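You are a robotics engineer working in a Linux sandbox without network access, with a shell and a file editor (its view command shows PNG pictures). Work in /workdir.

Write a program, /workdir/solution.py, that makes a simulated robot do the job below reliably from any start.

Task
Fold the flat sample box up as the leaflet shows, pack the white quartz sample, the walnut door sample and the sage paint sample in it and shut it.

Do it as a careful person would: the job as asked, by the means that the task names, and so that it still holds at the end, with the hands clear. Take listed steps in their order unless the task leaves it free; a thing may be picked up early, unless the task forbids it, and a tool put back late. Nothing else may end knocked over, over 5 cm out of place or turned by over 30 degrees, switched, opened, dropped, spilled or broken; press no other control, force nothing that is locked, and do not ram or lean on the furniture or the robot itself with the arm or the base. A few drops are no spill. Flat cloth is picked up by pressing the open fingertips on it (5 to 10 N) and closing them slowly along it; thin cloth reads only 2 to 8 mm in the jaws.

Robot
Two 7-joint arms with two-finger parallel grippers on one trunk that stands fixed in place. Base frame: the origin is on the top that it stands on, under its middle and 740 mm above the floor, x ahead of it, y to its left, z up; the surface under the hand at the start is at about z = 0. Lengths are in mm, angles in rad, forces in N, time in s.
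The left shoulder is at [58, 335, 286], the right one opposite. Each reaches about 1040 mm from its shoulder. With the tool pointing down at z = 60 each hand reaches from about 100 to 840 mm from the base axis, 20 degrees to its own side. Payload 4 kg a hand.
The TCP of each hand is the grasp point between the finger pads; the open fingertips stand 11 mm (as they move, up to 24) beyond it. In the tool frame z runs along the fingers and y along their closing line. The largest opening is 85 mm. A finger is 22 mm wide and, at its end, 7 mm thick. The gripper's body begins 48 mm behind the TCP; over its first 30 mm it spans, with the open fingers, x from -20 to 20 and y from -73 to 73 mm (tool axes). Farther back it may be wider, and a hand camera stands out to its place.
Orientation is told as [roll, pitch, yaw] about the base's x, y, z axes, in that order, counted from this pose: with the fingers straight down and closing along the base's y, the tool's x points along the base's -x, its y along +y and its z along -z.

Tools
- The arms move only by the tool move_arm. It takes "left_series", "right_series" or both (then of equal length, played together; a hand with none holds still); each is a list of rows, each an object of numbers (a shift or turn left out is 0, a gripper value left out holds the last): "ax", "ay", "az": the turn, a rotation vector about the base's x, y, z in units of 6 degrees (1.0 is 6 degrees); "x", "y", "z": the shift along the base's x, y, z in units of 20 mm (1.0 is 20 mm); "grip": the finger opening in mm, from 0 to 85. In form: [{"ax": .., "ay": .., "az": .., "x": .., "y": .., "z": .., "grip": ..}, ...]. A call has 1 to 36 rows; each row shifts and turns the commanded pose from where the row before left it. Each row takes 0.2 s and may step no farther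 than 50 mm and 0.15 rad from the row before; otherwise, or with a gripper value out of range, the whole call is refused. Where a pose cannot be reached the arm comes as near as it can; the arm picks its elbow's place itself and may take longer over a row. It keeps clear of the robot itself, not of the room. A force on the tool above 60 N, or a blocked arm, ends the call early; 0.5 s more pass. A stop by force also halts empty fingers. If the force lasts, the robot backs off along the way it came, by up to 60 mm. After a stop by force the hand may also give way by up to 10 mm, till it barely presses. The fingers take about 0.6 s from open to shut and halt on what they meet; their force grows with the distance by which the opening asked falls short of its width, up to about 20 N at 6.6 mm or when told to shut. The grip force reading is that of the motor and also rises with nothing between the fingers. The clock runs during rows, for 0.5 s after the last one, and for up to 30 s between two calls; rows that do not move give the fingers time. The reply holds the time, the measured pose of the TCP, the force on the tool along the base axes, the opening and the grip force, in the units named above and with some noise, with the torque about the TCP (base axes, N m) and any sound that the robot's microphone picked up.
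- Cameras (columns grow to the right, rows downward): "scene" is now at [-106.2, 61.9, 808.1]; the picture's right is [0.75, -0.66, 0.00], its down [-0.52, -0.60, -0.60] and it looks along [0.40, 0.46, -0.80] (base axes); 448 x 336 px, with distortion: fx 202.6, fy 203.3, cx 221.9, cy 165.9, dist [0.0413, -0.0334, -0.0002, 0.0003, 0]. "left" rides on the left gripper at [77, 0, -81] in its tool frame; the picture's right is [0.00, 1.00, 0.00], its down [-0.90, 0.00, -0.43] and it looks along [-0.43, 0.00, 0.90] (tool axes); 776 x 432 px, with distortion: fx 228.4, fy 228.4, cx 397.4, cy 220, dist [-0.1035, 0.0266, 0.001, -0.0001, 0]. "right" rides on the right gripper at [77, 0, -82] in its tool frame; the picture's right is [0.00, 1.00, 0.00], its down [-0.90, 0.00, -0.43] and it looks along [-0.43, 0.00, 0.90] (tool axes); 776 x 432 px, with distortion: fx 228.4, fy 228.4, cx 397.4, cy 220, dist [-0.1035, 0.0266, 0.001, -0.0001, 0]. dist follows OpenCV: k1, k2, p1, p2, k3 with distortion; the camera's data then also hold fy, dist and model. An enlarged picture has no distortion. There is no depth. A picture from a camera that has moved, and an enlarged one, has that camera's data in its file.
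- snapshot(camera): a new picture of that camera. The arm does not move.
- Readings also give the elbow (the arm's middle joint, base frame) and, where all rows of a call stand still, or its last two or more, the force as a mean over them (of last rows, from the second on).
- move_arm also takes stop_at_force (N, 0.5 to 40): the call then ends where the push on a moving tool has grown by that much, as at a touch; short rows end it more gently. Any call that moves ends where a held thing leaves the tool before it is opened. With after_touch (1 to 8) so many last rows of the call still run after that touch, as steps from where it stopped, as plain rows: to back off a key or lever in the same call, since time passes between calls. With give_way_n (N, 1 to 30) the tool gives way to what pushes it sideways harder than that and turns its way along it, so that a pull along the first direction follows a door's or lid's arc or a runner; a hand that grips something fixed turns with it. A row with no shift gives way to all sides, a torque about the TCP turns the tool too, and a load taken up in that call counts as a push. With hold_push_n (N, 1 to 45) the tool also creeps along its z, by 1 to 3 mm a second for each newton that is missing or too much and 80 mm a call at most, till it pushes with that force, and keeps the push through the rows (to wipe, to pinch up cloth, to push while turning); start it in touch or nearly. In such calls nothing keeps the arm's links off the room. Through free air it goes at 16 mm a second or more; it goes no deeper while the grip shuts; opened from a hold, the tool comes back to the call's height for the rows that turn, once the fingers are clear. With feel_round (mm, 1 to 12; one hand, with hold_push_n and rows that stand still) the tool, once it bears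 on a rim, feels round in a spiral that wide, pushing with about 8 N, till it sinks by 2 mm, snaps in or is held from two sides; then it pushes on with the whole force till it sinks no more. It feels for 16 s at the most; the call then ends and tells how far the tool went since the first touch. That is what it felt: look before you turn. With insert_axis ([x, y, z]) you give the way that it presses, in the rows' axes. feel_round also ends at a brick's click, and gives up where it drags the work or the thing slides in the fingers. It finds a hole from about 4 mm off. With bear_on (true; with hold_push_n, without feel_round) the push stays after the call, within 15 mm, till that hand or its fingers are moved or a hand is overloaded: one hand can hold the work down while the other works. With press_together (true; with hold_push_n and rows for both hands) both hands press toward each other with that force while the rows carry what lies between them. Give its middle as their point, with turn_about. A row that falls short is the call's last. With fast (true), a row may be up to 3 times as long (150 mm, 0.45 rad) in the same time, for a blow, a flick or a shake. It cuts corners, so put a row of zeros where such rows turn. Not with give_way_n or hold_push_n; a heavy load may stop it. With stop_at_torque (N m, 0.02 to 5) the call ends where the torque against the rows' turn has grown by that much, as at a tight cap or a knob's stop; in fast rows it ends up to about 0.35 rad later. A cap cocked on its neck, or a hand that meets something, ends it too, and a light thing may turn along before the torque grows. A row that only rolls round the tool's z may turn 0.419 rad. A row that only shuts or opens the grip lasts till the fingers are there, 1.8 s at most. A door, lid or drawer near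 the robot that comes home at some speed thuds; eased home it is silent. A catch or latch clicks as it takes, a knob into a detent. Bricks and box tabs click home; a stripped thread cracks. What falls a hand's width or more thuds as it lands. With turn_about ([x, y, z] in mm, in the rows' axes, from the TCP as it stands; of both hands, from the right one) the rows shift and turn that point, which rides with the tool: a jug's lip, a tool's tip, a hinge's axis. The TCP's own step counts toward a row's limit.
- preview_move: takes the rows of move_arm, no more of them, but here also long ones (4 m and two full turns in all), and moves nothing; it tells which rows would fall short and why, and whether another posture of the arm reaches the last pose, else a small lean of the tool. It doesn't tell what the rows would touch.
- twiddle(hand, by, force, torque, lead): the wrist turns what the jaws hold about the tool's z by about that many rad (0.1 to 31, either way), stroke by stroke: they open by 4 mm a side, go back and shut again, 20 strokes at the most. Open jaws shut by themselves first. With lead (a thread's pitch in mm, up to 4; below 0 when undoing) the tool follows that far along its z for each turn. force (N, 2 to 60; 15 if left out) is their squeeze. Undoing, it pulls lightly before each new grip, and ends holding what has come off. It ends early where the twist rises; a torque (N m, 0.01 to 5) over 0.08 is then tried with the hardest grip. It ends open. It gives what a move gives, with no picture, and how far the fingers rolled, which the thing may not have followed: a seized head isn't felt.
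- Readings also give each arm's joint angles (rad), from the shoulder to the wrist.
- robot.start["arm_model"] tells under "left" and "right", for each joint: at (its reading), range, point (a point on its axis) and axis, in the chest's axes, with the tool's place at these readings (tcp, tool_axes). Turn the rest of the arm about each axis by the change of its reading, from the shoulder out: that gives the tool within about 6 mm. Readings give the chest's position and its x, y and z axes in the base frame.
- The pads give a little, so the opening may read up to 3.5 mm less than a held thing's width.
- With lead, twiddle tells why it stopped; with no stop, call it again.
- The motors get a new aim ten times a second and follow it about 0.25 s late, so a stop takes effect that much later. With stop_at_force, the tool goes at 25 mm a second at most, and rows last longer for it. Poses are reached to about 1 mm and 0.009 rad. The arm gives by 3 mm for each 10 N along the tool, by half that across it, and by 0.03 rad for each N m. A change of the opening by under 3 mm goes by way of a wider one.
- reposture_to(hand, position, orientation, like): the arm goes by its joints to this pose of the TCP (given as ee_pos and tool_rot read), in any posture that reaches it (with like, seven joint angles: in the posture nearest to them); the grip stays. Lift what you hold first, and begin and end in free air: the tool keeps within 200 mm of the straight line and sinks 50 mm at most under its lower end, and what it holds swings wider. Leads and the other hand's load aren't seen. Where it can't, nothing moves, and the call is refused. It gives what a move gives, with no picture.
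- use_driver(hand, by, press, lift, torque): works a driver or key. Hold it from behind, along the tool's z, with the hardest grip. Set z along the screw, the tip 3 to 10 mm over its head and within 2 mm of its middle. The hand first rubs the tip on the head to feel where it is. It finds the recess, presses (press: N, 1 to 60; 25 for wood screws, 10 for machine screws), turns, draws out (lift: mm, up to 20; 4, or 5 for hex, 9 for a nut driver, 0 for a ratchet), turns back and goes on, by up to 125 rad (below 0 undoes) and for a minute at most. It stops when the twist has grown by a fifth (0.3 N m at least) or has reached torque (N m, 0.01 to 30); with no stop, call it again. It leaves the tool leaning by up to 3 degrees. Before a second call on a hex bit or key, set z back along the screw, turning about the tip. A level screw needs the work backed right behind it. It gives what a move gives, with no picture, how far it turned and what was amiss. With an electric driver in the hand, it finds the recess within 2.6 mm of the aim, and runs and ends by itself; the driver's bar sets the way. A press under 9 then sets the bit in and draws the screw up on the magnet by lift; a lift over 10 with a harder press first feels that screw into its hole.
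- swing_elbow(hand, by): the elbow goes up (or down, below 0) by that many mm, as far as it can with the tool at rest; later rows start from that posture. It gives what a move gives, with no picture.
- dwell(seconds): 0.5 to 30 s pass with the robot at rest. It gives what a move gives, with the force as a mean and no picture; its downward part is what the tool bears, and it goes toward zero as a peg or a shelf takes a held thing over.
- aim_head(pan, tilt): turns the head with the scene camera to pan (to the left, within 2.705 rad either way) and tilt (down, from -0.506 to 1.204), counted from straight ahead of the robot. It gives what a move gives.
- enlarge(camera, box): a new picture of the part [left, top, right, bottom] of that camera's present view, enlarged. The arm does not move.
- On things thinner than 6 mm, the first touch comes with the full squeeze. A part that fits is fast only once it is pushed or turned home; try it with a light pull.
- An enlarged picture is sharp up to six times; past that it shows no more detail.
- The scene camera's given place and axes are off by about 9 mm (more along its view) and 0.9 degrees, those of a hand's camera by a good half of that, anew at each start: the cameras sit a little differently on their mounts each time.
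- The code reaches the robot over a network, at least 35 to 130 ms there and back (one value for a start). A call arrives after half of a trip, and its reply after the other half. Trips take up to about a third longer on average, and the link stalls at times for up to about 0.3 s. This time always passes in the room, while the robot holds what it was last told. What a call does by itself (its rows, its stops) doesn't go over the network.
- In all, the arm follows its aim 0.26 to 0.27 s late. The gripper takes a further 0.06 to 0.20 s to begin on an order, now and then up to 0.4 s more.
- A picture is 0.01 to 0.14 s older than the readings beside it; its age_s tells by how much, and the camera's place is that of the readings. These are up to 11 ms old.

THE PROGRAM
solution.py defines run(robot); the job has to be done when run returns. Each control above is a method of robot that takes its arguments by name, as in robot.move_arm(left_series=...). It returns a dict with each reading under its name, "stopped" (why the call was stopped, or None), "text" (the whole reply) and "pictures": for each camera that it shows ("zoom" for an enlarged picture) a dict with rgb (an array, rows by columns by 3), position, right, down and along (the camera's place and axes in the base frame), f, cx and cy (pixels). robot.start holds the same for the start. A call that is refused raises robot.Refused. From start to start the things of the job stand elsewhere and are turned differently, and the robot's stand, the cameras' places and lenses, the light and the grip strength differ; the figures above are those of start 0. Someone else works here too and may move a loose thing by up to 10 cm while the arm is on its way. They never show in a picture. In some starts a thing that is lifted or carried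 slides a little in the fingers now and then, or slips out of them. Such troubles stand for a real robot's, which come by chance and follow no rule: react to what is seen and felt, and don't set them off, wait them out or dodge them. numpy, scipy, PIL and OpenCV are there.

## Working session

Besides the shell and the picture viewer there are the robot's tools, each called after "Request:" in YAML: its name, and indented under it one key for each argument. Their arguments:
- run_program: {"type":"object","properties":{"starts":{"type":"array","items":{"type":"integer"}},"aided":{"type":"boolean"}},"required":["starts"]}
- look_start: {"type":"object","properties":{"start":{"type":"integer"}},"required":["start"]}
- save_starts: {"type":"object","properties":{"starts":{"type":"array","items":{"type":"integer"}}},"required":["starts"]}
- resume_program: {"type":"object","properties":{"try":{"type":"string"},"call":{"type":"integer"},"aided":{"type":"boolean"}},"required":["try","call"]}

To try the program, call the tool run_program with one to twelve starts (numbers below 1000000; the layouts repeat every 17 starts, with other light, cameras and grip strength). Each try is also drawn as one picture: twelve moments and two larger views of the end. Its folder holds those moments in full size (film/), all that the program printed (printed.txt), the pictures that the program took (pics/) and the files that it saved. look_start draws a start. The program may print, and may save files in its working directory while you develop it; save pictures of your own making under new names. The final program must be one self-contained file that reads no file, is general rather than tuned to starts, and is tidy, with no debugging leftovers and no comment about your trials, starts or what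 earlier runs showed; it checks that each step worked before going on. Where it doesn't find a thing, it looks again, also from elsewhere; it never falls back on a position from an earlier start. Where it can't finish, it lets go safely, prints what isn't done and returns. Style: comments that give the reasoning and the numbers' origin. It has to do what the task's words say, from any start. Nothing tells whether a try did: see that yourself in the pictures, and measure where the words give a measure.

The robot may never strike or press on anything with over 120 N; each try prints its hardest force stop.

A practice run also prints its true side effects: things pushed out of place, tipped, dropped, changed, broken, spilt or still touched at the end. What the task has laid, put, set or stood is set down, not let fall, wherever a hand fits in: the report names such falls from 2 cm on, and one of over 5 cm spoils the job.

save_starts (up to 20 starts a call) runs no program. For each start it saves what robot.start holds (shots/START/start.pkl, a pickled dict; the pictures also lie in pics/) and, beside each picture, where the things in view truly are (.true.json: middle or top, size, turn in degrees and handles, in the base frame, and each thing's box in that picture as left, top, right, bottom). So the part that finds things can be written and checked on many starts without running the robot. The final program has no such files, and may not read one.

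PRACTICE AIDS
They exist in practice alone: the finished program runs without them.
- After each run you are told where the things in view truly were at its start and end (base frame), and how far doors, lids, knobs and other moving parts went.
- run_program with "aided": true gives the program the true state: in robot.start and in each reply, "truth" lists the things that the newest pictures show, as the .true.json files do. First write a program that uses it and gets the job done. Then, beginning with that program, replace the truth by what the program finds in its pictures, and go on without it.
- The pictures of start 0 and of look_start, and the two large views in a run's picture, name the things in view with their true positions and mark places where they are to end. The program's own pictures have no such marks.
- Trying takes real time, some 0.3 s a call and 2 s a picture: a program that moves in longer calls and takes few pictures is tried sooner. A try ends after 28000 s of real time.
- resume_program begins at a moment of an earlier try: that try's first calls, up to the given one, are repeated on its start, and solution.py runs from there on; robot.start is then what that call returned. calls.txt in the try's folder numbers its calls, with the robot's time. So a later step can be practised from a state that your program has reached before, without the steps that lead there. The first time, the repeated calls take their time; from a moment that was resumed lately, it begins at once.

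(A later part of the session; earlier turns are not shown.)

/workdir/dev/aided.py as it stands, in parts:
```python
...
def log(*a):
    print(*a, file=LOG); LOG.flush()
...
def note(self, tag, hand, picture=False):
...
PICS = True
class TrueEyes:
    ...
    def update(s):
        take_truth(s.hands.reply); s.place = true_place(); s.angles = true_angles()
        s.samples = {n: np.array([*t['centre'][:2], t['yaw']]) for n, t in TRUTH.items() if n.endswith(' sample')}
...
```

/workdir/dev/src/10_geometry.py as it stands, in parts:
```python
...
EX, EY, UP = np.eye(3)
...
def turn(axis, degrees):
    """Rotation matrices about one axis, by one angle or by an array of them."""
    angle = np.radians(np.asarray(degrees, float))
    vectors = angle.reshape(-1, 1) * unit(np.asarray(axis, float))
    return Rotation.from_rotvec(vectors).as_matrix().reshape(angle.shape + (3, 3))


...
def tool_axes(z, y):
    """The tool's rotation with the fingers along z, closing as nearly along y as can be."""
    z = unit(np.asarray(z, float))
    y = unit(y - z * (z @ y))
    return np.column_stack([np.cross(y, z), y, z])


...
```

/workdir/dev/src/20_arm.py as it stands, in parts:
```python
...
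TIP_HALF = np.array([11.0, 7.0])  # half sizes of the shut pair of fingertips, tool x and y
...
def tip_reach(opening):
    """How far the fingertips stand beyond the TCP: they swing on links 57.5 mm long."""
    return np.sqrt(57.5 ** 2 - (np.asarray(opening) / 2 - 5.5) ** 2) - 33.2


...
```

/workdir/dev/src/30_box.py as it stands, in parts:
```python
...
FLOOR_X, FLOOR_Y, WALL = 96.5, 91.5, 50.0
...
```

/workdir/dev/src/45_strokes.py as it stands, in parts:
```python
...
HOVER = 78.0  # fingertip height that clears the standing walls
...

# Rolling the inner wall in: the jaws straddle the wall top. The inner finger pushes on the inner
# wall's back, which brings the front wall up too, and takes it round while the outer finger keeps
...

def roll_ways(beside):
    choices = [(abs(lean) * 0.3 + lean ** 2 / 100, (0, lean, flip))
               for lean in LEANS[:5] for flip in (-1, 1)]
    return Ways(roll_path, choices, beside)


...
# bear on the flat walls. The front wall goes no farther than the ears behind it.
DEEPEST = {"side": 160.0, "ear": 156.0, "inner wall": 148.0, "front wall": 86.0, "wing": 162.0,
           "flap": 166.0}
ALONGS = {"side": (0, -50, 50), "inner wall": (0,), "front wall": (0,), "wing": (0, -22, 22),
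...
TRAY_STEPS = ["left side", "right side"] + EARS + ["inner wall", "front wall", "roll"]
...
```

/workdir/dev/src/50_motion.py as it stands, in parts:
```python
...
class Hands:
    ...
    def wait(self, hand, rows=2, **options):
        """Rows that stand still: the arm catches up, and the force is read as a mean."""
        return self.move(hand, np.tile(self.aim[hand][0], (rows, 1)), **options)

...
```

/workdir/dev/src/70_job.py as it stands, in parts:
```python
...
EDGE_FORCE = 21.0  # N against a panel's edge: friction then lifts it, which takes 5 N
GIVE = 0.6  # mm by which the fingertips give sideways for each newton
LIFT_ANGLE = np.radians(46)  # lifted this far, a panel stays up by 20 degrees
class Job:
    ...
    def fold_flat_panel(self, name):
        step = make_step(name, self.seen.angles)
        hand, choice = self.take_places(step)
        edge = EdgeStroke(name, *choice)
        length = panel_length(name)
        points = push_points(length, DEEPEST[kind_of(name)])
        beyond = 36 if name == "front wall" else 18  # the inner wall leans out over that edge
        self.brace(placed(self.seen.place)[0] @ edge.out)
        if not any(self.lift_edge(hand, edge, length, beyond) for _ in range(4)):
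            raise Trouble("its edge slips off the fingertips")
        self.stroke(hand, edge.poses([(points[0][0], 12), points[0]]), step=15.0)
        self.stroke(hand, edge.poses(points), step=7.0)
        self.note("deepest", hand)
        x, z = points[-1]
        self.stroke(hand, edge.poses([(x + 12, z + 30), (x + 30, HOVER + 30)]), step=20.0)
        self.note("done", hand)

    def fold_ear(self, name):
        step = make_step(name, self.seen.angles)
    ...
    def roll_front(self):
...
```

```bash
cd /workdir && cat dev/aided.py dev/run3.py dev/run1.py dev/truthroom.py dev/log.sh dev/build.sh; cat dev/src/10_geometry.py
```

```text
# ---- dev only
import time
np.set_printoptions(suppress=True, precision=1, linewidth=200)
LOG = open('log.txt', 'w')
def log(*a):
    print(*a, file=LOG); LOG.flush()
I = lambda v: ','.join(f'{int(round(x))}' for x in v)
SHORT = lambda n: ''.join(w[0] for w in n.replace('lid flap','f l a p').split()) if ' ' in n else n
TRUTH = {}
def take_truth(r):
    for t in r.get('truth') or []: TRUTH[t['name'].replace('flat sample box ', '')] = t
def true_place():
    b = TRUTH['flat sample box']; return np.array([*b['centre'][:2], b['yaw']-90.])
def true_angles():
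    return {n: t['now'] for n, t in TRUTH.items() if 'now' in t}
QUIET = set(); LAST = {}
def changed():
    now = {SHORT(n) if n != 'lid' else n: f'{a:.0f}' for n, a in sorted(true_angles().items())}
    now['box'] = f"{true_place()}t{TRUTH['flat sample box']['tilt']}"
    out = ' '.join(f'{n}={a}' for n, a in now.items() if LAST.get(n, '0') != a and (a != '-0' or n in LAST and LAST[n] not in ('0', '-0'))); LAST.update(now); return out
def note(self, tag, hand, picture=False):
    if tag in QUIET: return
    h = self.hands
    if picture and PICS: take_truth(h.robot.snapshot(camera=OTHER[hand]))
    take_truth(h.reply); R, t = placed(self.seen.place); P, rot = h.pose(hand)
    extra = [l[:110] for l in h.reply['text'].split('\n') if 'allow a turn' not in l and not any(l.startswith(k) for k in ('time_s','left_','right_','chest','head','hardest','stops')) and 'as much as was asked' not in l]
    b = TRUTH.get('flat sample box')
    log(f"{h.reply['time_s']:5.0f} {tag} {hand[0]} tip={I(R.T@(P+tip_reach(h.width(hand))*rot[:,2]-t))} e={I(R.T@(P-h.aim[hand][0]))} F={I(R.T@h.force(hand))} w={h.width(hand):.0f} oF={I(R.T@h.force(OTHER[hand]))} {extra or ''}",
        changed())
Job.note = note
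PICS = True
class TrueEyes:
    def __init__(s, hands):
        s.hands = hands
        if START is not None: take_truth({'truth': KNOWN[START % 17]})
        take_truth(hands.robot.start)
        if 'sample box leaflet' not in TRUTH: take_truth(hands.robot.snapshot(camera='scene'))
        s.room, s.wall_n, s.wall_d = truth_room(TRUTH); s.update()
    def update(s):
        take_truth(s.hands.reply); s.place = true_place(); s.angles = true_angles()
        s.samples = {n: np.array([*t['centre'][:2], t['yaw']]) for n, t in TRUTH.items() if n.endswith(' sample')}
    def look(s, hand):
        r = s.hands.robot.snapshot(camera=hand); take_truth(r); s.hands.reply = r if hand+'_ee_pos' in r else s.hands.reply; s.update()
    def sample_solids(s):
        return Solids(solid((x, y, 10), (50, 24, 10), turn(UP, a)) for x, y, a in s.samples.values())
Eyes = TrueEyes
START = 9; QUIET = set(); PICS=False
def run(robot):
    job = Job(robot); hands=job.hands
    job.holder='right'; hands.grip={'left':0,'right':0}
    job.seen.look('right'); job.seen.look('left')
    for name in ['roll']:
        log('==', name)
        try:
            if name == 'roll': job.roll_front()
            else: job.fold_flat_panel(name)
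        except Trouble as t:
            log('TROUBLE', t); job.note('trouble', 'left'); break
        job.seen.update()
    robot.snapshot(camera='left')
Eyes = TrueEyes
DEV_STOP = True; QUIET = {"lift"}
def run(robot):
    job = Job(robot)
    for name in TRAY_STEPS[:-1]:
        log('==', name)
        try:
            if name.endswith('ear'): job.fold_ear(name)
            elif name == 'roll': job.roll_front()
            else: job.fold_flat_panel(name)
        except Trouble as t:
            log('TROUBLE', t); job.note('trouble', 'left'); job.note('trouble', 'right'); break
        job.seen.update()
    robot.snapshot(camera='right')
def truth_room(T):
    lf = T['sample box leaflet']; yaw = lf['yaw']
    # table yaw: 45 or 0
    A = abs(wrap(yaw-45,180)) < 22
    n = np.array([.7071,-.7071,0]) if A else EX
    c = np.array([*lf['centre'][:2],0.]); Ry = turn(UP,yaw)
    if Ry[:,1]@n < 0: Ry = turn(UP,yaw+180)
    d = 395 if A else 575
    ax = np.column_stack([n,np.cross(UP,n),UP])
    items=[solid(n*(d+500),(500,3000,3000),ax)]
    tilt=np.degrees(np.arctan2(96,265))
    for s in (-1,1):
        items.append(solid(c+Ry@[0,s*48,132],(210,0,141),Ry@turn(EX,s*tilt),3))
    return ROBOT_BODY+Solids(items), n, d
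KNOWN = {3: [{'name': 'white quartz sample', 'centre': [264.0, 208.0, 10.0], 'yaw': -141.0}, {'name': 'walnut door sample', 'centre': [393.0, -60.0, 10.0], 'yaw': 54.0}, {'name': 'sage paint sample', 'centre': [452.0, 88.0, 10.0], 'yaw': -3.0}, {'name': 'sample box leaflet', 'centre': [462.0, -364.0, 133.0], 'yaw': -105.0}], 8: [{'name': 'white quartz sample', 'centre': [505.0, 603.0, 10.0], 'yaw': 46.0}, {'name': 'walnut door sample', 'centre': [703.0, 453.0, 10.0], 'yaw': 128.0}, {'name': 'sage paint sample', 'centre': [547.0, 380.0, 10.0], 'yaw': 72.0}, {'name': 'sample box leaflet', 'centre': [408.0, 44.0, 133.0], 'yaw': -141.0}], 5: [{'name': 'white quartz sample', 'centre': [369.0, 646.0, 10.0], 'yaw': -139.0}, {'name': 'walnut door sample', 'centre': [577.0, 280.0, 10.0], 'yaw': -64.0}, {'name': 'sage paint sample', 'centre': [720.0, 407.0, 10.0], 'yaw': -128.0}, {'name': 'sample box leaflet', 'centre': [399.0, 44.0, 133.0], 'yaw': -131.0}], 9: [{'name': 'white quartz sample', 'centre': [632.0, 616.0, 10.0], 'yaw': -45.0}, {'name': 'walnut door sample', 'centre': [423.0, 663.0, 10.0], 'yaw': 16.0}, {'name': 'sage paint sample', 'centre': [600.0, 354.0, 10.0], 'yaw': -135.0}, {'name': 'sample box leaflet', 'centre': [364.0, 30.0, 133.0], 'yaw': -142.0}], 2: [{'name': 'white quartz sample', 'centre': [613.0, 469.0, 10.0], 'yaw': 138.0}, {'name': 'walnut door sample', 'centre': [466.0, 532.0, 10.0], 'yaw': -146.0}, {'name': 'sage paint sample', 'centre': [548.0, 257.0, 10.0], 'yaw': 127.0}, {'name': 'sample box leaflet', 'centre': [348.0, -45.0, 133.0], 'yaw': -130.0}], 11: [{'name': 'white quartz sample', 'centre': [338.0, 626.0, 10.0], 'yaw': 53.0}, {'name': 'walnut door sample', 'centre': [481.0, 609.0, 10.0], 'yaw': 148.0}, {'name': 'sage paint sample', 'centre':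 [537.0, 470.0, 10.0], 'yaw': 136.0}, {'name': 'sample box leaflet', 'centre': [423.0, 71.0, 133.0], 'yaw': -131.0}], 6: [{'name': 'white quartz sample', 'centre': [433.0, 568.0, 10.0], 'yaw': -107.0}, {'name': 'walnut door sample', 'centre': [545.0, 510.0, 10.0], 'yaw': -173.0}, {'name': 'sage paint sample', 'centre': [477.0, 319.0, 10.0], 'yaw': 21.0}, {'name': 'sample box leaflet', 'centre': [344.0, -49.0, 133.0], 'yaw': -137.0}], 14: [{'name': 'white quartz sample', 'centre': [511.0, 350.0, 10.0], 'yaw': -107.0}, {'name': 'walnut door sample', 'centre': [489.0, 573.0, 10.0], 'yaw': -133.0}, {'name': 'sage paint sample', 'centre': [655.0, 475.0, 10.0], 'yaw': 46.0}, {'name': 'sample box leaflet', 'centre': [518.0, 77.0, 133.0], 'yaw': -133.0}], 7: [{'name': 'white quartz sample', 'centre': [459.0, 538.0, 10.0], 'yaw': 54.0}, {'name': 'walnut door sample', 'centre': [350.0, 639.0, 10.0], 'yaw': -130.0}, {'name': 'sage paint sample', 'centre': [638.0, 297.0, 10.0], 'yaw': -149.0}, {'name': 'sample box leaflet', 'centre': [358.0, -58.0, 133.0], 'yaw': -142.0}], 0: [{'name': 'white quartz sample', 'centre': [404.0, 691.0, 10.0], 'yaw': 27.0}, {'name': 'walnut door sample', 'centre': [567.0, 629.0, 10.0], 'yaw': -105.0}, {'name': 'sage paint sample', 'centre': [572.0, 338.0, 10.0], 'yaw': -166.0}, {'name': 'sample box leaflet', 'centre': [433.0, 34.0, 133.0], 'yaw': -127.0}], 10: [{'name': 'white quartz sample', 'centre': [526.0, 492.0, 10.0], 'yaw': -91.0}, {'name': 'walnut door sample', 'centre': [542.0, 698.0, 10.0], 'yaw': 23.0}, {'name': 'sage paint sample', 'centre': [618.0, 324.0, 10.0], 'yaw': 104.0}, {'name': 'sample box leaflet', 'centre': [449.0, 86.0, 133.0], 'yaw': -138.0}], 15: [{'name': 'white quartz sample', 'centre': [412.0, 641.0, 10.0], 'yaw': 42.0}, {'name':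 'walnut door sample', 'centre': [487.0, 490.0, 10.0], 'yaw': -120.0}, {'name': 'sage paint sample', 'centre': [741.0, 433.0, 10.0], 'yaw': -112.0}, {'name': 'sample box leaflet', 'centre': [502.0, 163.0, 133.0], 'yaw': -131.0}], 12: [{'name': 'white quartz sample', 'centre': [450.0, 698.0, 10.0], 'yaw': 123.0}, {'name': 'walnut door sample', 'centre': [601.0, 343.0, 10.0], 'yaw': 78.0}, {'name': 'sage paint sample', 'centre': [590.0, 537.0, 10.0], 'yaw': -76.0}, {'name': 'sample box leaflet', 'centre': [374.0, -11.0, 133.0], 'yaw': -136.0}], 16: [{'name': 'white quartz sample', 'centre': [517.0, 691.0, 10.0], 'yaw': 177.0}, {'name': 'walnut door sample', 'centre': [585.0, 461.0, 10.0], 'yaw': -92.0}, {'name': 'sage paint sample', 'centre': [583.0, 306.0, 10.0], 'yaw': -66.0}, {'name': 'sample box leaflet', 'centre': [331.0, 9.0, 133.0], 'yaw': -131.0}], 4: [{'name': 'white quartz sample', 'centre': [366.0, 665.0, 10.0], 'yaw': 52.0}, {'name': 'walnut door sample', 'centre': [523.0, 580.0, 10.0], 'yaw': 104.0}, {'name': 'sage paint sample', 'centre': [668.0, 421.0, 10.0], 'yaw': 148.0}, {'name': 'sample box leaflet', 'centre': [493.0, 70.0, 133.0], 'yaw': -131.0}], 1: [{'name': 'white quartz sample', 'centre': [94.0, 168.0, 10.0], 'yaw': -63.0}, {'name': 'walnut door sample', 'centre': [3.0, 200.0, 10.0], 'yaw': 96.0}, {'name': 'sage paint sample', 'centre': [273.0, 34.0, 10.0], 'yaw': 117.0}, {'name': 'sample box leaflet', 'centre': [359.0, -283.0, 133.0], 'yaw': -92.0}]}
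START = None
#!/bin/bash
# usage: log.sh [width] [run number]
n=${2:-$(ls /workdir/runs | tail -1 | cut -d_ -f1)}
for d in /workdir/runs/${n}_*/; do echo "## $d"; cut -c1-${1:-220} $d/log.txt; tail -20 $d/printed.txt; done
#!/bin/bash
# usage: build.sh [extra dev files...]
cd /workdir; cat dev/src/*.py "$@" > solution.py; python3 -m py_compile solution.py
import itertools

import cv2
import numpy as np
from scipy import ndimage, optimize, sparse
from scipy.sparse import csgraph
from scipy.spatial.transform import Rotation

HANDS = ("left", "right")
OTHER = {"left": "right", "right": "left"}
EX, EY, UP = np.eye(3)
TOOL_DOWN = np.diag([-1.0, 1.0, -1.0])  # the tool's axes where tool_rot reads zero


class Trouble(Exception):
    """A step did not work; the caller may try it again or give up."""


# --------------------------------------------------------------------------- geometry

def unit(v):
    return v / np.maximum(np.linalg.norm(v, axis=-1, keepdims=True), 1e-9)


def turn(axis, degrees):
    """Rotation matrices about one axis, by one angle or by an array of them."""
    angle = np.radians(np.asarray(degrees, float))
    vectors = angle.reshape(-1, 1) * unit(np.asarray(axis, float))
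    return Rotation.from_rotvec(vectors).as_matrix().reshape(angle.shape + (3, 3))


def rotvec(R):
    return Rotation.from_matrix(R.reshape(-1, 3, 3)).as_rotvec().reshape(R.shape[:-2] + (3,))


def tool_axes(z, y):
    """The tool's rotation with the fingers along z, closing as nearly along y as can be."""
    z = unit(np.asarray(z, float))
    y = unit(y - z * (z @ y))
    return np.column_stack([np.cross(y, z), y, z])


def wrap(degrees, period=360.0):
    return (degrees + period / 2) % period - period / 2


def placed(place):
    """Rotation and shift of a place (x, y, yaw in degrees) on the table."""
    place = np.asarray(place, float)
    return turn(UP, place[..., 2]), place * [1.0, 1.0, 0.0]


class Solids:
    """A set of oriented boxes with rounded edges; a box with two zero sizes is a rod."""

    def __init__(self, items=()):
        self.items = list(items)  # each: middle, axes (columns), half sizes, rounding

    def __add__(self, other):
        return Solids(self.items + other.items)

    def moved(self, R, t):
        return Solids((R @ c + t, R @ A, h, r) for c, A, h, r in self.items)

    def distance(self, points):
        """How far each point is from the nearest solid (zero, less the rounding, inside)."""
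        flat = np.ascontiguousarray(points.reshape(-1, 3).T, np.float32)
        best = np.full(flat.shape[1], 1e4, np.float32)
        for c, A, half, rounding in self.items:
            q = np.abs(np.float32(A.T) @ flat - np.float32(A.T @ c)[:, None])
            q = np.maximum(q - np.float32(half)[:, None], 0)
            np.minimum(best, np.sqrt((q * q).sum(0)) - rounding, out=best)
        return best.reshape(points.shape[:-1])


def solid(middle, half, axes=np.eye(3), rounding=0.0):
    return np.asarray(middle, float), axes, np.asarray(half, float), rounding


def gap_between(a, radii_a, b, radii_b):
    """Smallest gap between sphere sets a (n, s, 3) and b (m, t, 3), as an n by m table."""
    fa, fb = np.float32(a.reshape(-1, 3)), np.float32(b.reshape(-1, 3))
    squared = (fa * fa).sum(1)[:, None] + (fb * fb).sum(1) - 2 * fa @ fb.T
    gaps = np.sqrt(np.maximum(squared, 0)).reshape(a.shape[:2] + b.shape[:2])
    gaps -= np.float32(radii_b)
    return (gaps.min(3) - np.float32(radii_a)[:, None]).min(1)
```

View /workdir/tmp/leaf.png

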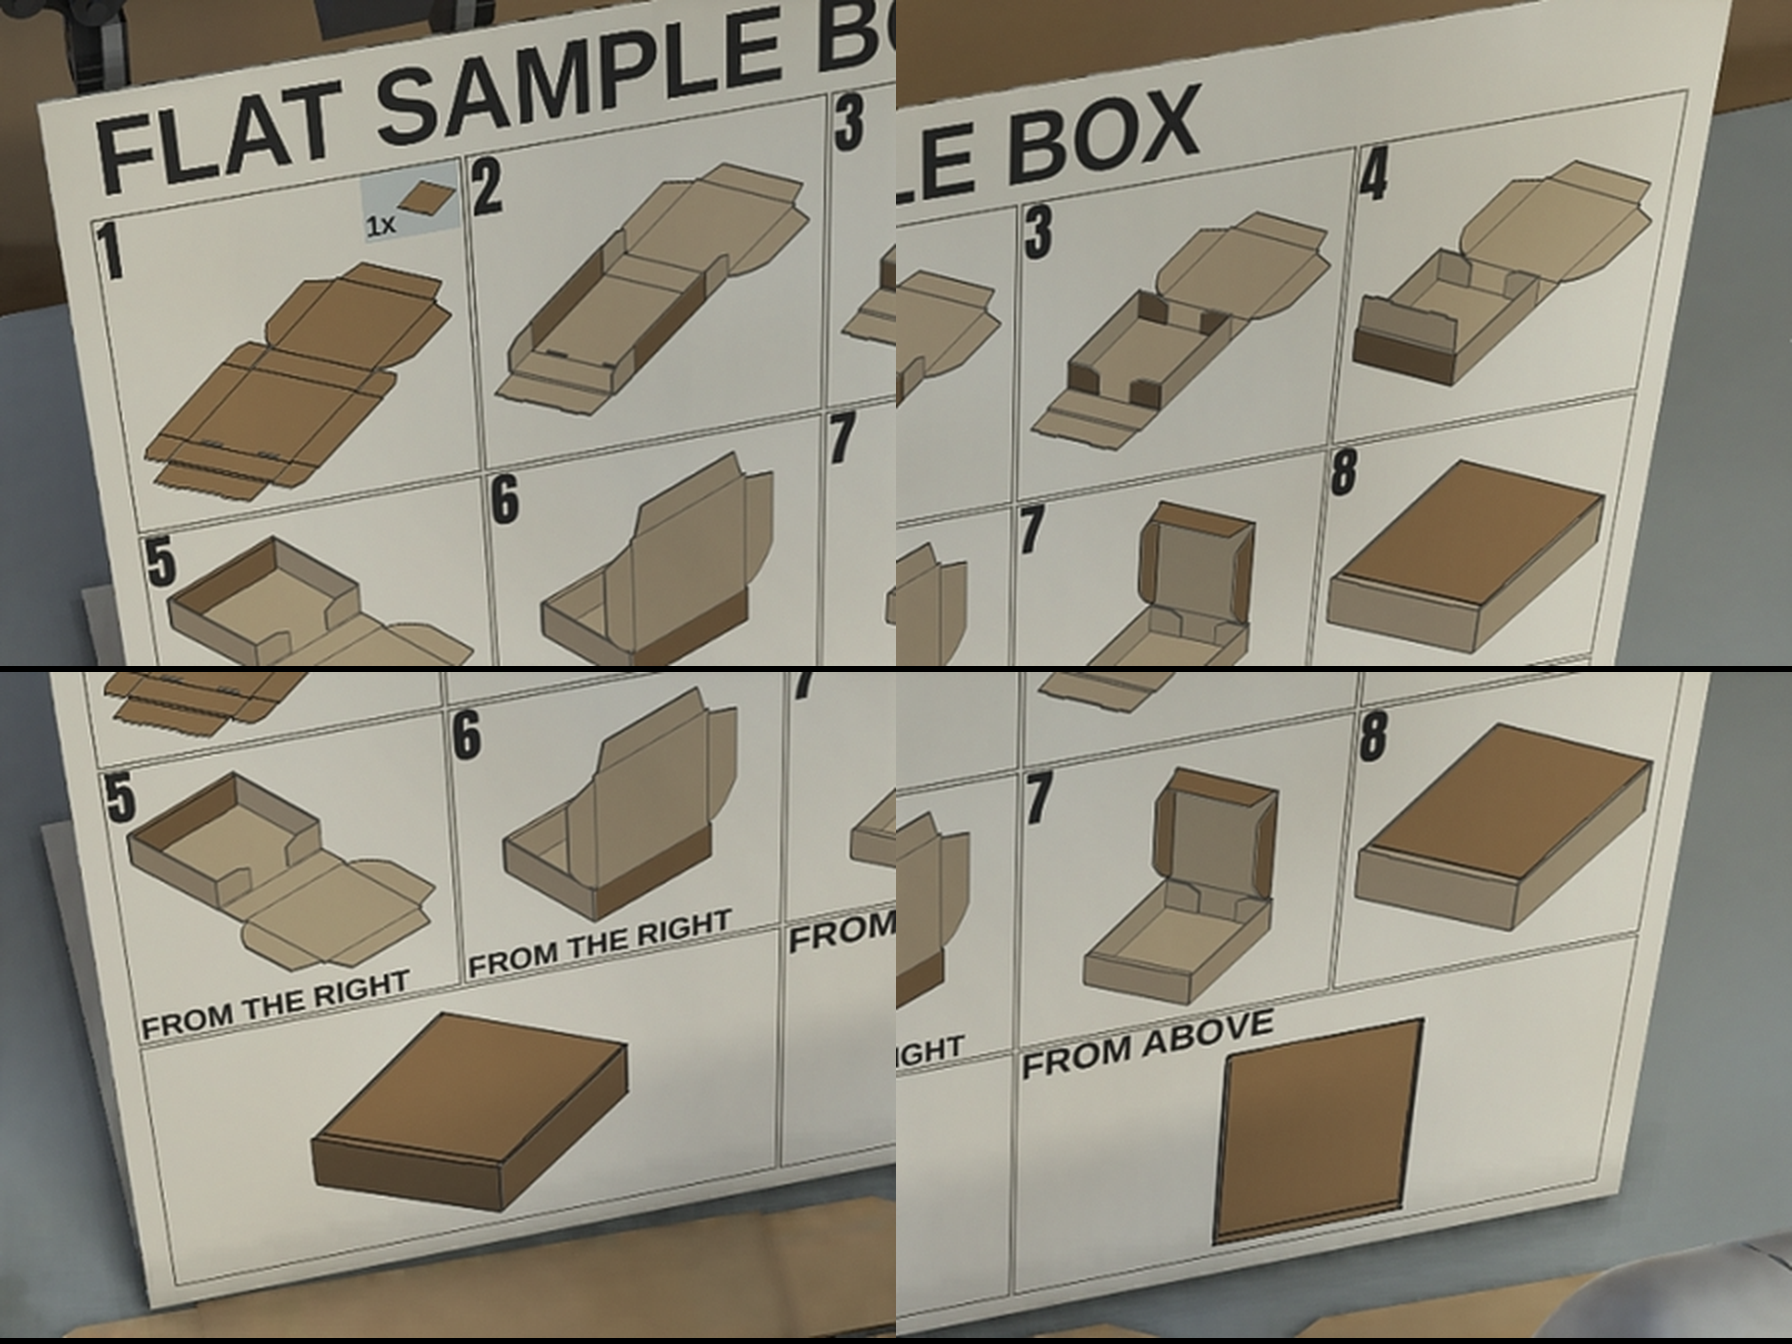

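```bash
cd /workdir && cat dev/src/20_arm.py dev/src/40_plan.py
```

```text
# --------------------------------------------------------------------------- the arms

TIP = 24.0  # the shut fingertips stand this far beyond the TCP
TIP_HALF = np.array([11.0, 7.0])  # half sizes of the shut pair of fingertips, tool x and y

# Spheres round the hand, measured in pictures of it: x, y when shut, y when open, z, radius
# (tool frame). The first FINGER_SPHERES are the fingers' ends, which are meant to touch things.
HAND_SPHERES = np.array(
    [(0, s * shut, s * wide, z, r) for shut, wide, z, r in
     [(1, 47, 14, 10), (2, 50, 0, 12), (14, 52, -20, 16), (30, 58, -40, 19), (43, 57, -59, 20),
      (24, 52, -78, 22)] for s in (-1, 1)]
    + [(0, 0, 0, -66, 24), (0, 0, 0, -110, 40), (0, 0, 0, -150, 44), (84, 0, 0, -97, 24),
       (54, 0, 0, -100, 22), (-36, 0, 0, -104, 26), (54, 24, 24, -155, 28),
       (54, -24, -24, -155, 28), (0, 0, 0, -200, 42), (0, 0, 0, -255, 44), (0, 0, 0, -309, 52)],
    float)
FINGER_SPHERES = 4
# Spheres along the forearm (wrist to elbow) and the upper arm (elbow to shoulder).
FOREARM = np.array([0.2, 0.4, 0.6, 0.8, 1.0])
UPPER_ARM = np.array([0.17, 0.34, 0.51, 0.68])
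HAND_RADII = HAND_SPHERES[:, 4]
LINK_RADII = np.array([44, 44, 46, 50, 62, 54, 52, 52, 54], float)
RADII = np.r_[HAND_RADII, LINK_RADII]


def tip_reach(opening):
    """How far the fingertips stand beyond the TCP: they swing on links 57.5 mm long."""
    return np.sqrt(57.5 ** 2 - (np.asarray(opening) / 2 - 5.5) ** 2) - 33.2


def hand_spheres(P, R, opening):
    """Middles of the hand's spheres for TCP poses of any batch shape."""
    share = np.broadcast_to(np.asarray(opening, float) / 85.0, P.shape[:-1])[..., None]
    x, shut, wide, z = HAND_SPHERES[:, :4].T
    shorter = (TIP - tip_reach(85.0 * share)) * (z > -10)
    local = np.stack([x + 0 * share, shut + (wide - shut) * share, z - shorter], -1)
    return P[..., None, :] + local @ np.swapaxes(R, -1, -2)


class Arm:
    """Kinematics of one arm, from the model that the robot reports; all of it takes batches."""

    def __init__(self, start, hand):
        model = start["arm_model"][hand]
        chest = np.array(start["chest position"], float)
        points = np.vstack([model["point"], model["tcp"]]) + chest
        axes, tool = np.array(model["axis"], float), np.array(model["tool_axes"], float).T
        for i in range(6, -1, -1):  # undo the joints: the arm then points straight up
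            back = turn(axes[i], -np.degrees(model["at"][i]))
            points[i + 1:] = points[i] + (points[i + 1:] - points[i]) @ back.T
            axes[i + 1:] = axes[i + 1:] @ back.T
            tool = back @ tool
        self.foot, self.offsets, self.tool = points[0], np.diff(points, axis=0), tool
        self.signs = np.sign(axes.sum(1))  # the joints turn about z and y by turns
        self.limits = np.array(model["range"], float)
        self.shoulder = np.array([points[0, 0], points[0, 1], points[1, 2]])
        self.upper, self.fore, self.hand = np.diff(points[[1, 3, 5, 7], 2])

    def forward(self, q):
        """Points on the joints' axes, these axes, and the TCP's position and rotation."""
        q = np.asarray(q, float) * self.signs
        X, Y, Z = (np.broadcast_to(e, q.shape[:-1] + (3,)) for e in np.eye(3))
        at, points, axes = self.foot + 0 * X, [], []
        for i in range(7):
            c, s = np.cos(q[..., i, None]), np.sin(q[..., i, None])
            points.append(at)
            axes.append((Y if i % 2 else Z) * self.signs[i])
            if i % 2:
                X, Z = c * X - s * Z, s * X + c * Z
            else:
                X, Y = c * X + s * Y, c * Y - s * X
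            at = at + X * self.offsets[i, 0] + Y * self.offsets[i, 1] + Z * self.offsets[i, 2]
        return np.stack(points, -2), np.stack(axes, -2), at, np.stack([X, Y, Z], -1) @ self.tool

    def step(self, q, P, R):
        """One least-motion step toward a pose, which is how the robot picks its elbow's place."""
        points, axes, at, rot = self.forward(q)
        J = np.concatenate([np.cross(axes, at[..., None, :] - points) / 1000, axes], -1)
        twist = 0.5 * np.cross(rot, np.broadcast_to(R, rot.shape), axis=-2).sum(-1)
        error = np.concatenate([(P - at) / 1000, twist], -1)
        gain = np.linalg.solve(np.swapaxes(J, -1, -2) @ J + 2e-5 * np.eye(6), error[..., None])
        return q + np.clip((J @ gain)[..., 0], -0.4, 0.4), np.abs(error).max(-1)

    def follow(self, q, P, R):
        """Joint angles along a finely cut tool path (batch, k, ...), and whether it kept to it."""
        path, kept = [], True
        for k in range(P.shape[-2]):
            for _ in range(3):
                q, error = self.step(q, P[..., k, :], R[..., k, :, :])
            path.append(q)
            kept = kept & (error < 0.004)
        return np.stack(path, -2), kept

    def elbow(self, P, R, swivel):
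        """Wrist, elbow, and the room (mm) left to the limits of the elbow and wrist joints."""
        wrist = P - self.hand * R[..., 2]
        span = np.linalg.norm(wrist - self.shoulder, axis=-1, keepdims=True)
        line = (wrist - self.shoulder) / span
        along = np.minimum((self.upper ** 2 - self.fore ** 2 + span ** 2) / (2 * span), self.upper)
        high = unit(UP - line * line[..., 2:])
        aside = np.cos(swivel) * high + np.sin(swivel) * np.cross(line, high)
        elbow = self.shoulder + along * line + np.sqrt(np.maximum(
            self.upper ** 2 - along ** 2, 0)) * aside
        bend = np.arccos(np.clip((unit(wrist - elbow) * R[..., 2]).sum(-1), -1, 1))
        span = span[..., 0]
        # The folded elbow holds the wrist 243 mm from the shoulder, the straight one 735 mm.
        room = np.minimum(np.minimum(span - 243, 722 - span), (self.limits[5, 1] - bend) * 150)
        return wrist, elbow, room

    def postures(self, P, R, swivel):
        """The two sets of joint angles (wrist flipped or not) for one pose and elbow place."""
        wrist, elbow, _ = self.elbow(P, R, swivel)
        upper, fore = unit(elbow - self.shoulder), unit(wrist - elbow)
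        a1, a2 = np.arctan2(upper[1], upper[0]), np.arccos(upper[2])
        if upper[:2] @ (wrist - self.shoulder)[:2] < 0:  # the upper arm leans back
            a1, a2 = a1 + np.pi, -a2
        F = Rotation.from_euler("ZY", [a1, a2]).as_matrix()
        f = F.T @ fore
        a3, a4 = np.arctan2(f[1], f[0]), np.arccos(np.clip(f[2], -1, 1))
        M = (F @ Rotation.from_euler("ZY", [a3, a4]).as_matrix()).T @ R @ self.tool.T
        a5, a6 = np.arctan2(M[1, 2], M[0, 2]), np.arccos(np.clip(M[2, 2], -1, 1))
        a7 = np.arctan2(M[2, 1], -M[2, 0])
        q = np.array([[a1, a2, a3, a4, a5, a6, a7], [a1, a2, a3, a4, a5 + np.pi, -a6, a7 + np.pi]])
        q = wrap(q * self.signs, 2 * np.pi)
        for _ in range(5):  # takes up the links' small sideways offsets
            q, _ = self.step(q, P, R)
        return q

    def link_spheres(self, wrist, elbow):
        wrist, elbow = wrist[..., None, :], elbow[..., None, :]
        return np.concatenate([wrist + FOREARM[:, None] * (elbow - wrist),
                               elbow + UPPER_ARM[:, None] * (self.shoulder - elbow)], -2)

    def spheres(self, q, opening):
        points, _, P, R = self.forward(q)
        links = self.link_spheres(points[..., 5, :], points[..., 3, :])
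        return np.concatenate([hand_spheres(P, R, opening), links], -2)

    def joint_room(self, q):
        """Room to the nearest joint limit, as mm at 150 mm from the joint."""
        return 150 * np.minimum(q - self.limits[:, 0], self.limits[:, 1] - q).min(-1)


# --------------------------------------------------------------------------- planning

SWIVELS = (0.0, -0.45, 0.45)  # elbow places that are tried, in rad from its highest
MARGIN = 8.0  # least room (mm) between the spheres and the furniture, or to a joint's limit
ARM_GAP = 14.0  # least room between the two arms

# The robot's own fixed parts: the arms' columns, the head's foot, its bracket, pole and head.
ROBOT_BODY = Solids([
    solid((60, 330, 145), (0, 0, 145), rounding=52),
    solid((60, -330, 145), (0, 0, 145), rounding=52),
    solid((0, 0, 30), (0, 0, 30), rounding=50),
    solid((-9, 0, 105), (76, 20, 15), rounding=10),
    solid((-79, 0, 452), (0, 0, 357), turn(EY, -13.1), 34),
    solid((-150, 0, 790), (0, 0, 0), rounding=150)])


def densify(P, R, opening, step, angle=0.13):
    """Cuts a path of poses into steps of at most `step` mm and `angle` rad, without the first."""
    opening = np.broadcast_to(np.asarray(opening, float), len(P))
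    parts = [[], [], []]
    for k in range(1, len(P)):
        swing = rotvec(R[k] @ R[k - 1].T)
        count = int(np.ceil(max(np.linalg.norm(P[k] - P[k - 1]) / step,
                                np.linalg.norm(swing) / angle, 1)))
        t = np.arange(1, count + 1) / count
        parts[0].append(P[k - 1] + t[:, None] * (P[k] - P[k - 1]))
        parts[1].append(Rotation.from_rotvec(t[:, None] * swing).as_matrix() @ R[k - 1])
        parts[2].append(opening[k - 1] + t * (opening[k] - opening[k - 1]))
    return [np.concatenate(part) for part in parts]


class Ways:
    """The ways in which a hand could make one stroke: its key poses, in the frame of the work.

    `make(*choice)` gives the poses and openings for each of `choices`, (cost, choice) pairs.
    Ways in which the hand would meet the table or `beside` are left out at once.
    """

    def __init__(self, make, choices, beside=Solids(), room=3.0):
        choices = list(choices)
        P, R, opening = (np.array(a, float) for a in zip(*(make(*c) for _, c in choices)))
        balls = hand_spheres(P, R, opening)
        free = np.minimum(beside.distance(balls), balls[..., 2]) - HAND_RADII
        keep = np.flatnonzero(free[..., FINGER_SPHERES:].min((1, 2)) > room)
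        self.P, self.R, self.opening, self.balls = P[keep], R[keep], opening[keep], balls[keep]
        self.cost = np.array([choices[i][0] for i in keep], float)
        self.choices = [choices[i][1] for i in keep]

    def rate(self, arm, place, room, raised, margin):
        """The ways open to an arm, best first: their numbers, swivels, scores and spheres."""
        R, t = placed(place)
        P, rot = self.P @ R.T + t, R @ self.R
        span = np.linalg.norm(P - arm.hand * rot[..., 2] - arm.shoulder, axis=-1)
        index = np.flatnonzero(((span > 243 + margin) & (span < 722 - margin)).all(1))
        balls = self.balls[index] @ R.T + t
        free = (room.distance(balls) - HAND_RADII).min((1, 2), initial=1e3)
        index, balls, free = (a[free > margin] for a in (index, balls, free))
        found = []
        for swivel in SWIVELS:
            wrist, elbow, spare = arm.elbow(P[index], rot[index], swivel)
            links = arm.link_spheres(wrist, elbow)
            clear = np.minimum((room + raised).distance(links), links[..., 2]) - LINK_RADII
            least = np.minimum(free, np.minimum(clear.min(2), spare).min(1, initial=1e3))
            score = np.minimum(least, 30) - self.cost[index] - 8 * abs(swivel)
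            found.append([a[least > margin] for a in (
                index, np.full(len(index), swivel), score, np.concatenate([balls, links], -2))])
        found = [np.concatenate(a) for a in zip(*found)]
        order = np.argsort(-found[2], kind="stable")
        return [a[order] for a in found]

    def path(self, index, place):
        R, t = placed(place)
        return self.P[index] @ R.T + t, R @ self.R[index], self.opening[index]


class Step:
    """One piece of work: what the working hand does, and where the other may hold the box down."""

    def __init__(self, name, work, hold, swept, raised, after):
        self.name, self.work, self.hold = name, work, hold
        self.swept = swept  # the panels in all their stages, which the holding hand keeps off
        self.raised = raised  # standing panels, which the arms have to pass
        self.after = after  # the creases' angles that it should leave

    def pairs(self, arms, place, room, margin=MARGIN):
        """Who does what and how, best first: (score, worker, way, swivel, hold, swivel)."""
        raised = self.raised.moved(*placed(place))
        found = []
        for worker in HANDS:
            ways, swivels, scores, balls = self.work.rate(arms[worker], place, room, raised, margin)
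            if not len(ways):
                continue
            if self.hold is None:
                found += [(s, worker, w, v, None, None) for w, v, s in zip(ways, swivels, scores)]
                continue
            holds = self.hold.rate(arms[OTHER[worker]], place, room, raised, margin)
            if not len(holds[0]):
                continue
            # A spread of each hand's ways is compared, to keep the table of gaps small.
            mine, theirs = spread(len(ways), 10), spread(len(holds[0]), 60)
            swept = balls[mine].reshape(len(mine), -1, 3)
            gaps = gap_between(swept, np.tile(RADII, balls.shape[1]), holds[3][theirs, -1], RADII)
            total = scores[mine, None] + holds[2][theirs] + 0.5 * np.minimum(gaps, 50)
            for i, j in zip(*np.nonzero(gaps > ARM_GAP + margin - MARGIN)):
                found.append((total[i, j], worker, ways[mine[i]], swivels[mine[i]],
                              holds[0][theirs[j]], holds[1][theirs[j]]))
        return sorted(found, key=lambda pair: -pair[0])


def spread(count, most):
    """At most `most` indices below `count`, thickest near the start."""
    if count <= most:
        return np.arange(count)
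    t = np.arange(most)
    return t + ((count - most) * (t / (most - 1)) ** 2).astype(int)


def posture_room(arm, q, opening, around, working=False):
    """Least room (mm) of postures to the table, `around`, the joints' ends and the arm itself."""
    balls = arm.spheres(q, opening)
    height = balls[..., 2].copy()
    if working:
        height[..., :len(HAND_RADII)] = 1e3  # the hand's own height is part of the stroke
    free = np.minimum(around.distance(balls), height) - RADII
    hand, upper = balls[..., :len(HAND_RADII) - 2, None, :], balls[..., None, -len(UPPER_ARM):, :]
    own = np.linalg.norm(hand - upper, axis=-1) - HAND_RADII[:-2, None] - RADII[-len(UPPER_ARM):]
    return np.minimum(np.minimum(free.min(-1), own.min((-1, -2))), arm.joint_room(q) + MARGIN / 2)


def arm_solids(arm, q, opening):
    """An arm at rest as an obstacle to the other one."""
    return Solids(solid(c, (0, 0, 0), rounding=r + ARM_GAP - MARGIN)
                  for c, r in zip(arm.spheres(q, opening), RADII))


def joint_line(a, b, step=0.05):
    return np.linspace(a, b, int(np.abs(b - a).max() / step) + 2)


def find_route(arm, start, goal, room_of, rng):
    """Joint waypoints round everything that room_of sees, or None: two trees grown to meet."""
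    ends = room_of(np.array([start, goal])) - 1.5

    def free(a, b):
        # Away from its ends a route keeps twice the usual room, since it is driven fast.
        line = joint_line(a, b)
        gone = np.stack([np.abs(line - q).max(1) for q in (start, goal)], 1)
        return (room_of(line) > np.minimum(ends + 40 * gone, 2 * MARGIN).min(1)).all()

    def raised(q, by):
        _, _, P, R = arm.forward(q)
        P = P + np.linspace(0, by, 8)[:, None] * UP
        return arm.follow(q, P, np.broadcast_to(R, (8, 3, 3)))[0][-1]

    if free(start, goal):
        return [start, goal]
    trees = [[(start, None)], [(goal, None)]]
    for tree in trees:  # straight up is nearly always the way out
        for by in (70, 70, 80, 80):
            higher = raised(tree[-1][0], by)
            if free(tree[-1][0], higher):
                tree.append((higher, len(tree) - 1))

    def branch(tree, i):
        return [] if i is None else branch(tree, tree[i][1]) + [tree[i][0]]

    def meeting():
        for i, j in sorted(itertools.product(*(range(len(t)) for t in trees)), key=sum):
            yield i, j
        for n in range(900):
            side = n % 2
            aim = start + rng.random() * (goal - start) + rng.normal(0, 0.3 + n / 600, 7)
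            near = int(np.argmin([np.abs(q - aim).max() for q, _ in trees[side]]))
            base = trees[side][near][0]
            new = base + (aim - base) * min(1, 0.5 / np.abs(aim - base).max())
            if free(base, new):
                trees[side].append((new, near))
                other = int(np.argmin([np.abs(q - new).max() for q, _ in trees[1 - side]]))
                yield (other, len(trees[1]) - 1) if side else (len(trees[0]) - 1, other)

    for i, j in meeting():
        if free(trees[0][i][0], trees[1][j][0]):
            route = branch(trees[0], i) + branch(trees[1], j)[::-1]
            short = [0]
            while short[-1] < len(route) - 1:
                short.append(next(k for k in range(len(route) - 1, short[-1], -1)
                                  if k == short[-1] + 1 or free(route[short[-1]], route[k])))
            return [route[k] for k in short]
    return None
```

```bash
cd /workdir && dev/log.sh 200 021 | head -90; ls runs
```

```text
## /workdir/runs/021_start9/
== left side
   32 edge r tip=[ -50.  -154.1    0.7] e=[0. 0. 0.] F=[-0.1 -2.1  0.6] w=0 oF=[-1.2  8.3 43.6]  box[312. 361.  18.] t0 
   47 deepest r tip=[-49.2 -74.9  23. ] e=[ 0.9 -5.4  6.3] F=[ -5.4 -12.1  12.8] w=0 oF=[-0.5  9.6 43.2]  box[312. 363.  18.] t0 lbe=-14 lfe=-15 ls=143
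   49 done r tip=[-50.2 -99.9 108.2] e=[-0.2 -0.8 -1.2] F=[0.4 0.1 0.8] w=0 oF=[-1.2  9.5 41.4]  box[312. 363.  18.] t0 lbe=-5 lfe=-5 ls=72
== right side
   50 let go l tip=[46.2 38.7 41.9] e=[0. 0. 0.] F=[-0.2  0.5  0. ] w=0 oF=[-0.5 -0.2 -0.3]  box[312. 361.  17.] t0 lbe=-5 lfe=-5 ls=72
   76 edge l tip=[ 50.2 154.3   0.7] e=[0. 0. 0.] F=[0.4 0.1 0.3] w=0 oF=[-1.9 -6.8 43.7]  box[313. 366.  17.] t0 lbe=-5 lfe=-5 ls=72
   88 deepest l tip=[50.2 72.5 22.1] e=[0.2 3.3 6.9] F=[-2.2  7.4 18.5] w=0 oF=[ -2.  -11.1  45. ]  box[316. 362.  15.] t0 lbe=-5 lfe=-5 ls=72 rbe=-13 rfe=-13 rs=142
   91 done l tip=[ 49.6  99.1 107.1] e=[-0.4 -0.1 -0.9] F=[0.1 0.3 0.4] w=0 oF=[-2.5 -9.4 44.2]  box[316. 362.  15.] t0 lbe=-5 lfe=-5 ls=72 rbe=-4 rfe=-4 rs=72
== left front ear
  110 deepest l tip=[ 63.9 -73.6  27.5] e=[ 0.4 -0.1 -0. ] F=[ 1.1 -0.3 -0.1] w=0 oF=[-1.3 -8.6 43.1]  box[316. 363.  15.] t0 lbe=-5 lfe=154 ls=65 rbe=-4 rfe=-4 rs=72
  112 done l tip=[110.2 -64.8  78.4] e=[ 0.1 -0.3  0.5] F=[-0.3 -0.2  0. ] w=0 oF=[-0.8 -8.1 44.3]  box[316. 363.  15.] t0 lbe=-5 lfe=78 ls=64 rbe=-4 rfe=-4 rs=72
== left back ear
  114 let go r tip=[-57.6 -51.6  23.8] e=[0. 0. 0.] F=[-0.7  0.6  1. ] w=0 oF=[0.8 0.5 0.5]  box[313. 359.  15.] t0 lbe=-5 lfe=78 ls=64 rbe=-4 rfe=-4 rs=71
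  135 deepest r tip=[-62.4 -79.1  24.2] e=[ 0.2  0.4 -0.8] F=[ 0.3  1.2 -0.4] w=0 oF=[-4.5 -0.1 44.5]  box[313. 359.  15.] t0 lbe=161 lfe=78 ls=63 rbe=-4 rfe=-4 rs=71
  137 done r tip=[-111.9  -68.9   77.1] e=[-0.4  0.7 -0.9] F=[ 0.  -0.2 -0.5] w=0 oF=[-4.7  0.4 44.2]  box[313. 359.  15.] t0 lbe=82 lfe=78 ls=62 rbe=-4 rfe=-4 rs=71
== right front ear
  138 let go l tip=[51.2 44.8 42.4] e=[0. 0. 0.] F=[0.3 0.3 0.1] w=0 oF=[ 0.5 -0.1  0.1]  box[313. 359.  15.] t0 lbe=82 lfe=78 ls=62 rbe=-4 rfe=-4 rs=71
  156 deepest l tip=[63.3 73.5 24. ] e=[-0.5  0.5 -1. ] F=[1.  0.  0.7] w=0 oF=[ -7.6 -10.5  40.5]  box[315. 364.  15.] t0 lbe=82 lfe=78 ls=62 rbe=-4 rfe=157 rs=66
  159 done l tip=[110.9  65.1  78.1] e=[0.1 0.3 0.1] F=[ 0.   0.4 -1.1] w=0 oF=[-6.2 -9.5 41.5]  box[315. 364.  15.] t0 lbe=82 lfe=78 ls=62 rbe=-4 rfe=80 rs=65
== right back ear
  170 deepest l tip=[-64.5  75.6  30.1] e=[-0.1  0.1  0.3] F=[0.6 0.3 0.8] w=0 oF=[-6.1 -8.3 41.5]  box[316. 365.  15.] t0 lbe=82 lfe=78 ls=62 rbe=155 rfe=80 rs=62
  172 done l tip=[-117.2   68.6   78.3] e=[-0.3 -0.6  0.3] F=[-0.8  0.1 -0.1] w=0 oF=[-5.9 -8.4 41. ]  box[316. 365.  15.] t0 lbe=82 lfe=78 ls=62 rbe=79 rfe=80 rs=55
== front wall
  186 edge l tip=[214.3  -0.6  -0.1] e=[0. 0. 0.] F=[ 1.5 -0.6  0.4] w=0 oF=[-4.8 -0.9 44.1]  box[316. 366.  15.] t0 lbe=82 lfe=78 ls=62 rbe=79 rfe=80 rs=55
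002_start3
003_start1
004_start11
005_start16
006_start5
007_start5
008_start3
009_start3
010_start3
011_start3
012_start3
013_start3
014_start3
015_start3
016_start3
017_start3
018_start9
019_start4
019_start9
020_start4
020_start9
021_start9
022_start9
023_start9
024_start9
025_start9
026_start9
027_start9
```

```bash
cd /workdir && python3 - <<'EOF'
import re
p='dev/src/45_strokes.py'; s=open(p).read()
a=s.index('# Rolling the inner wall in'); b=s.index('def roll_ways')
s=s[:a]+'''# Rolling the inner wall in: the open jaws come over the wall top aslant. The outer finger stands
# the front wall up and keeps it so, while the inner one comes down on the inner wall's back and
# takes it round. Each line: the outer fingertip's place (out from the front crease, height), the
# tool's tilt outward, the opening.
ROLL_PATH = np.array([(100, 82, 40, 80), (50, 22, 40, 80), (28, 26, 40, 80), (1.5, 44, 40, 80),
                      (1.5, 44, 40, 50), (1.5, 42, 22, 42), (1.5, 36, 8, 36), (1.5, 28, 0, 28),
                      (1.5, 22, 0, 18), (1.5, 20, 0, 10)], float)


def roll_path(along, lean, flip):
    P, R = [], []
    for x, z, tilt, opening in ROLL_PATH:
        upright = turn(EY, tilt) @ tool_axes(-UP, flip * EX)
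        middle = np.array([FLOOR_X + x, along, z]) - opening / 2 * flip * upright[:, 1]
        leaning = upright @ turn(EY, lean * flip)
        P.append(middle - TIP_HALF[0] * abs(np.sin(np.radians(lean))) * upright[:, 2] / 2
                 - tip_reach(opening) * leaning[:, 2])
        R.append(leaning)
    return (np.array(P + [P[-1] + (HOVER - 15) * UP]), np.array(R + R[-1:]),
            np.r_[ROLL_PATH[:, 3], 30])


'''+s[b:]
s=s.replace('''DEEPEST = {"side": 160.0, "ear": 156.0, "inner wall": 148.0, "front wall": 86.0, "wing": 162.0,
           "flap": 166.0}''','''DEEPEST = {"side": 168.0, "ear": 156.0, "inner wall": 168.0, "front wall": 86.0, "wing": 168.0,
           "flap": 168.0}''')
open(p,'w').write(s)
p='dev/src/70_job.py'; s=open(p).read()
s=s.replace('''        self.note("deepest", hand)
        x, z = points[-1]
''','''        self.note("deepest", hand)
        if name != "front wall":
            self.hands.wait(hand, 8, hold_push_n=CREASE_FORCE, insert_axis=[0, 0, -1])
            self.note("creased", hand)
        x, z = points[-1]
''')
s=s.replace('GIVE = 0.6','CREASE_FORCE = 34.0\nGIVE = 0.6')
open(p,'w').write(s)
EOF
cat > dev/run1.py <<'EOF'
Eyes = TrueEyes
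QUIET = {"lift", "edge", "let go", "released"}; PICS = False
def run(robot):
    job = Job(robot)
    for name in TRAY_STEPS:
        log('==', name)
        try:
            if name.endswith('ear'): job.fold_ear(name)
            elif name == 'roll': job.roll_front()
            else: job.fold_flat_panel(name)
        except Trouble as t:
            log('TROUBLE', t); job.note('trouble', 'left'); job.note('trouble', 'right'); break
        job.seen.update()
    robot.snapshot(camera='right'); robot.snapshot(camera='left')
EOF
dev/build.sh dev/truthroom.py dev/aided.py dev/run1.py
```

```text
(no output)
```

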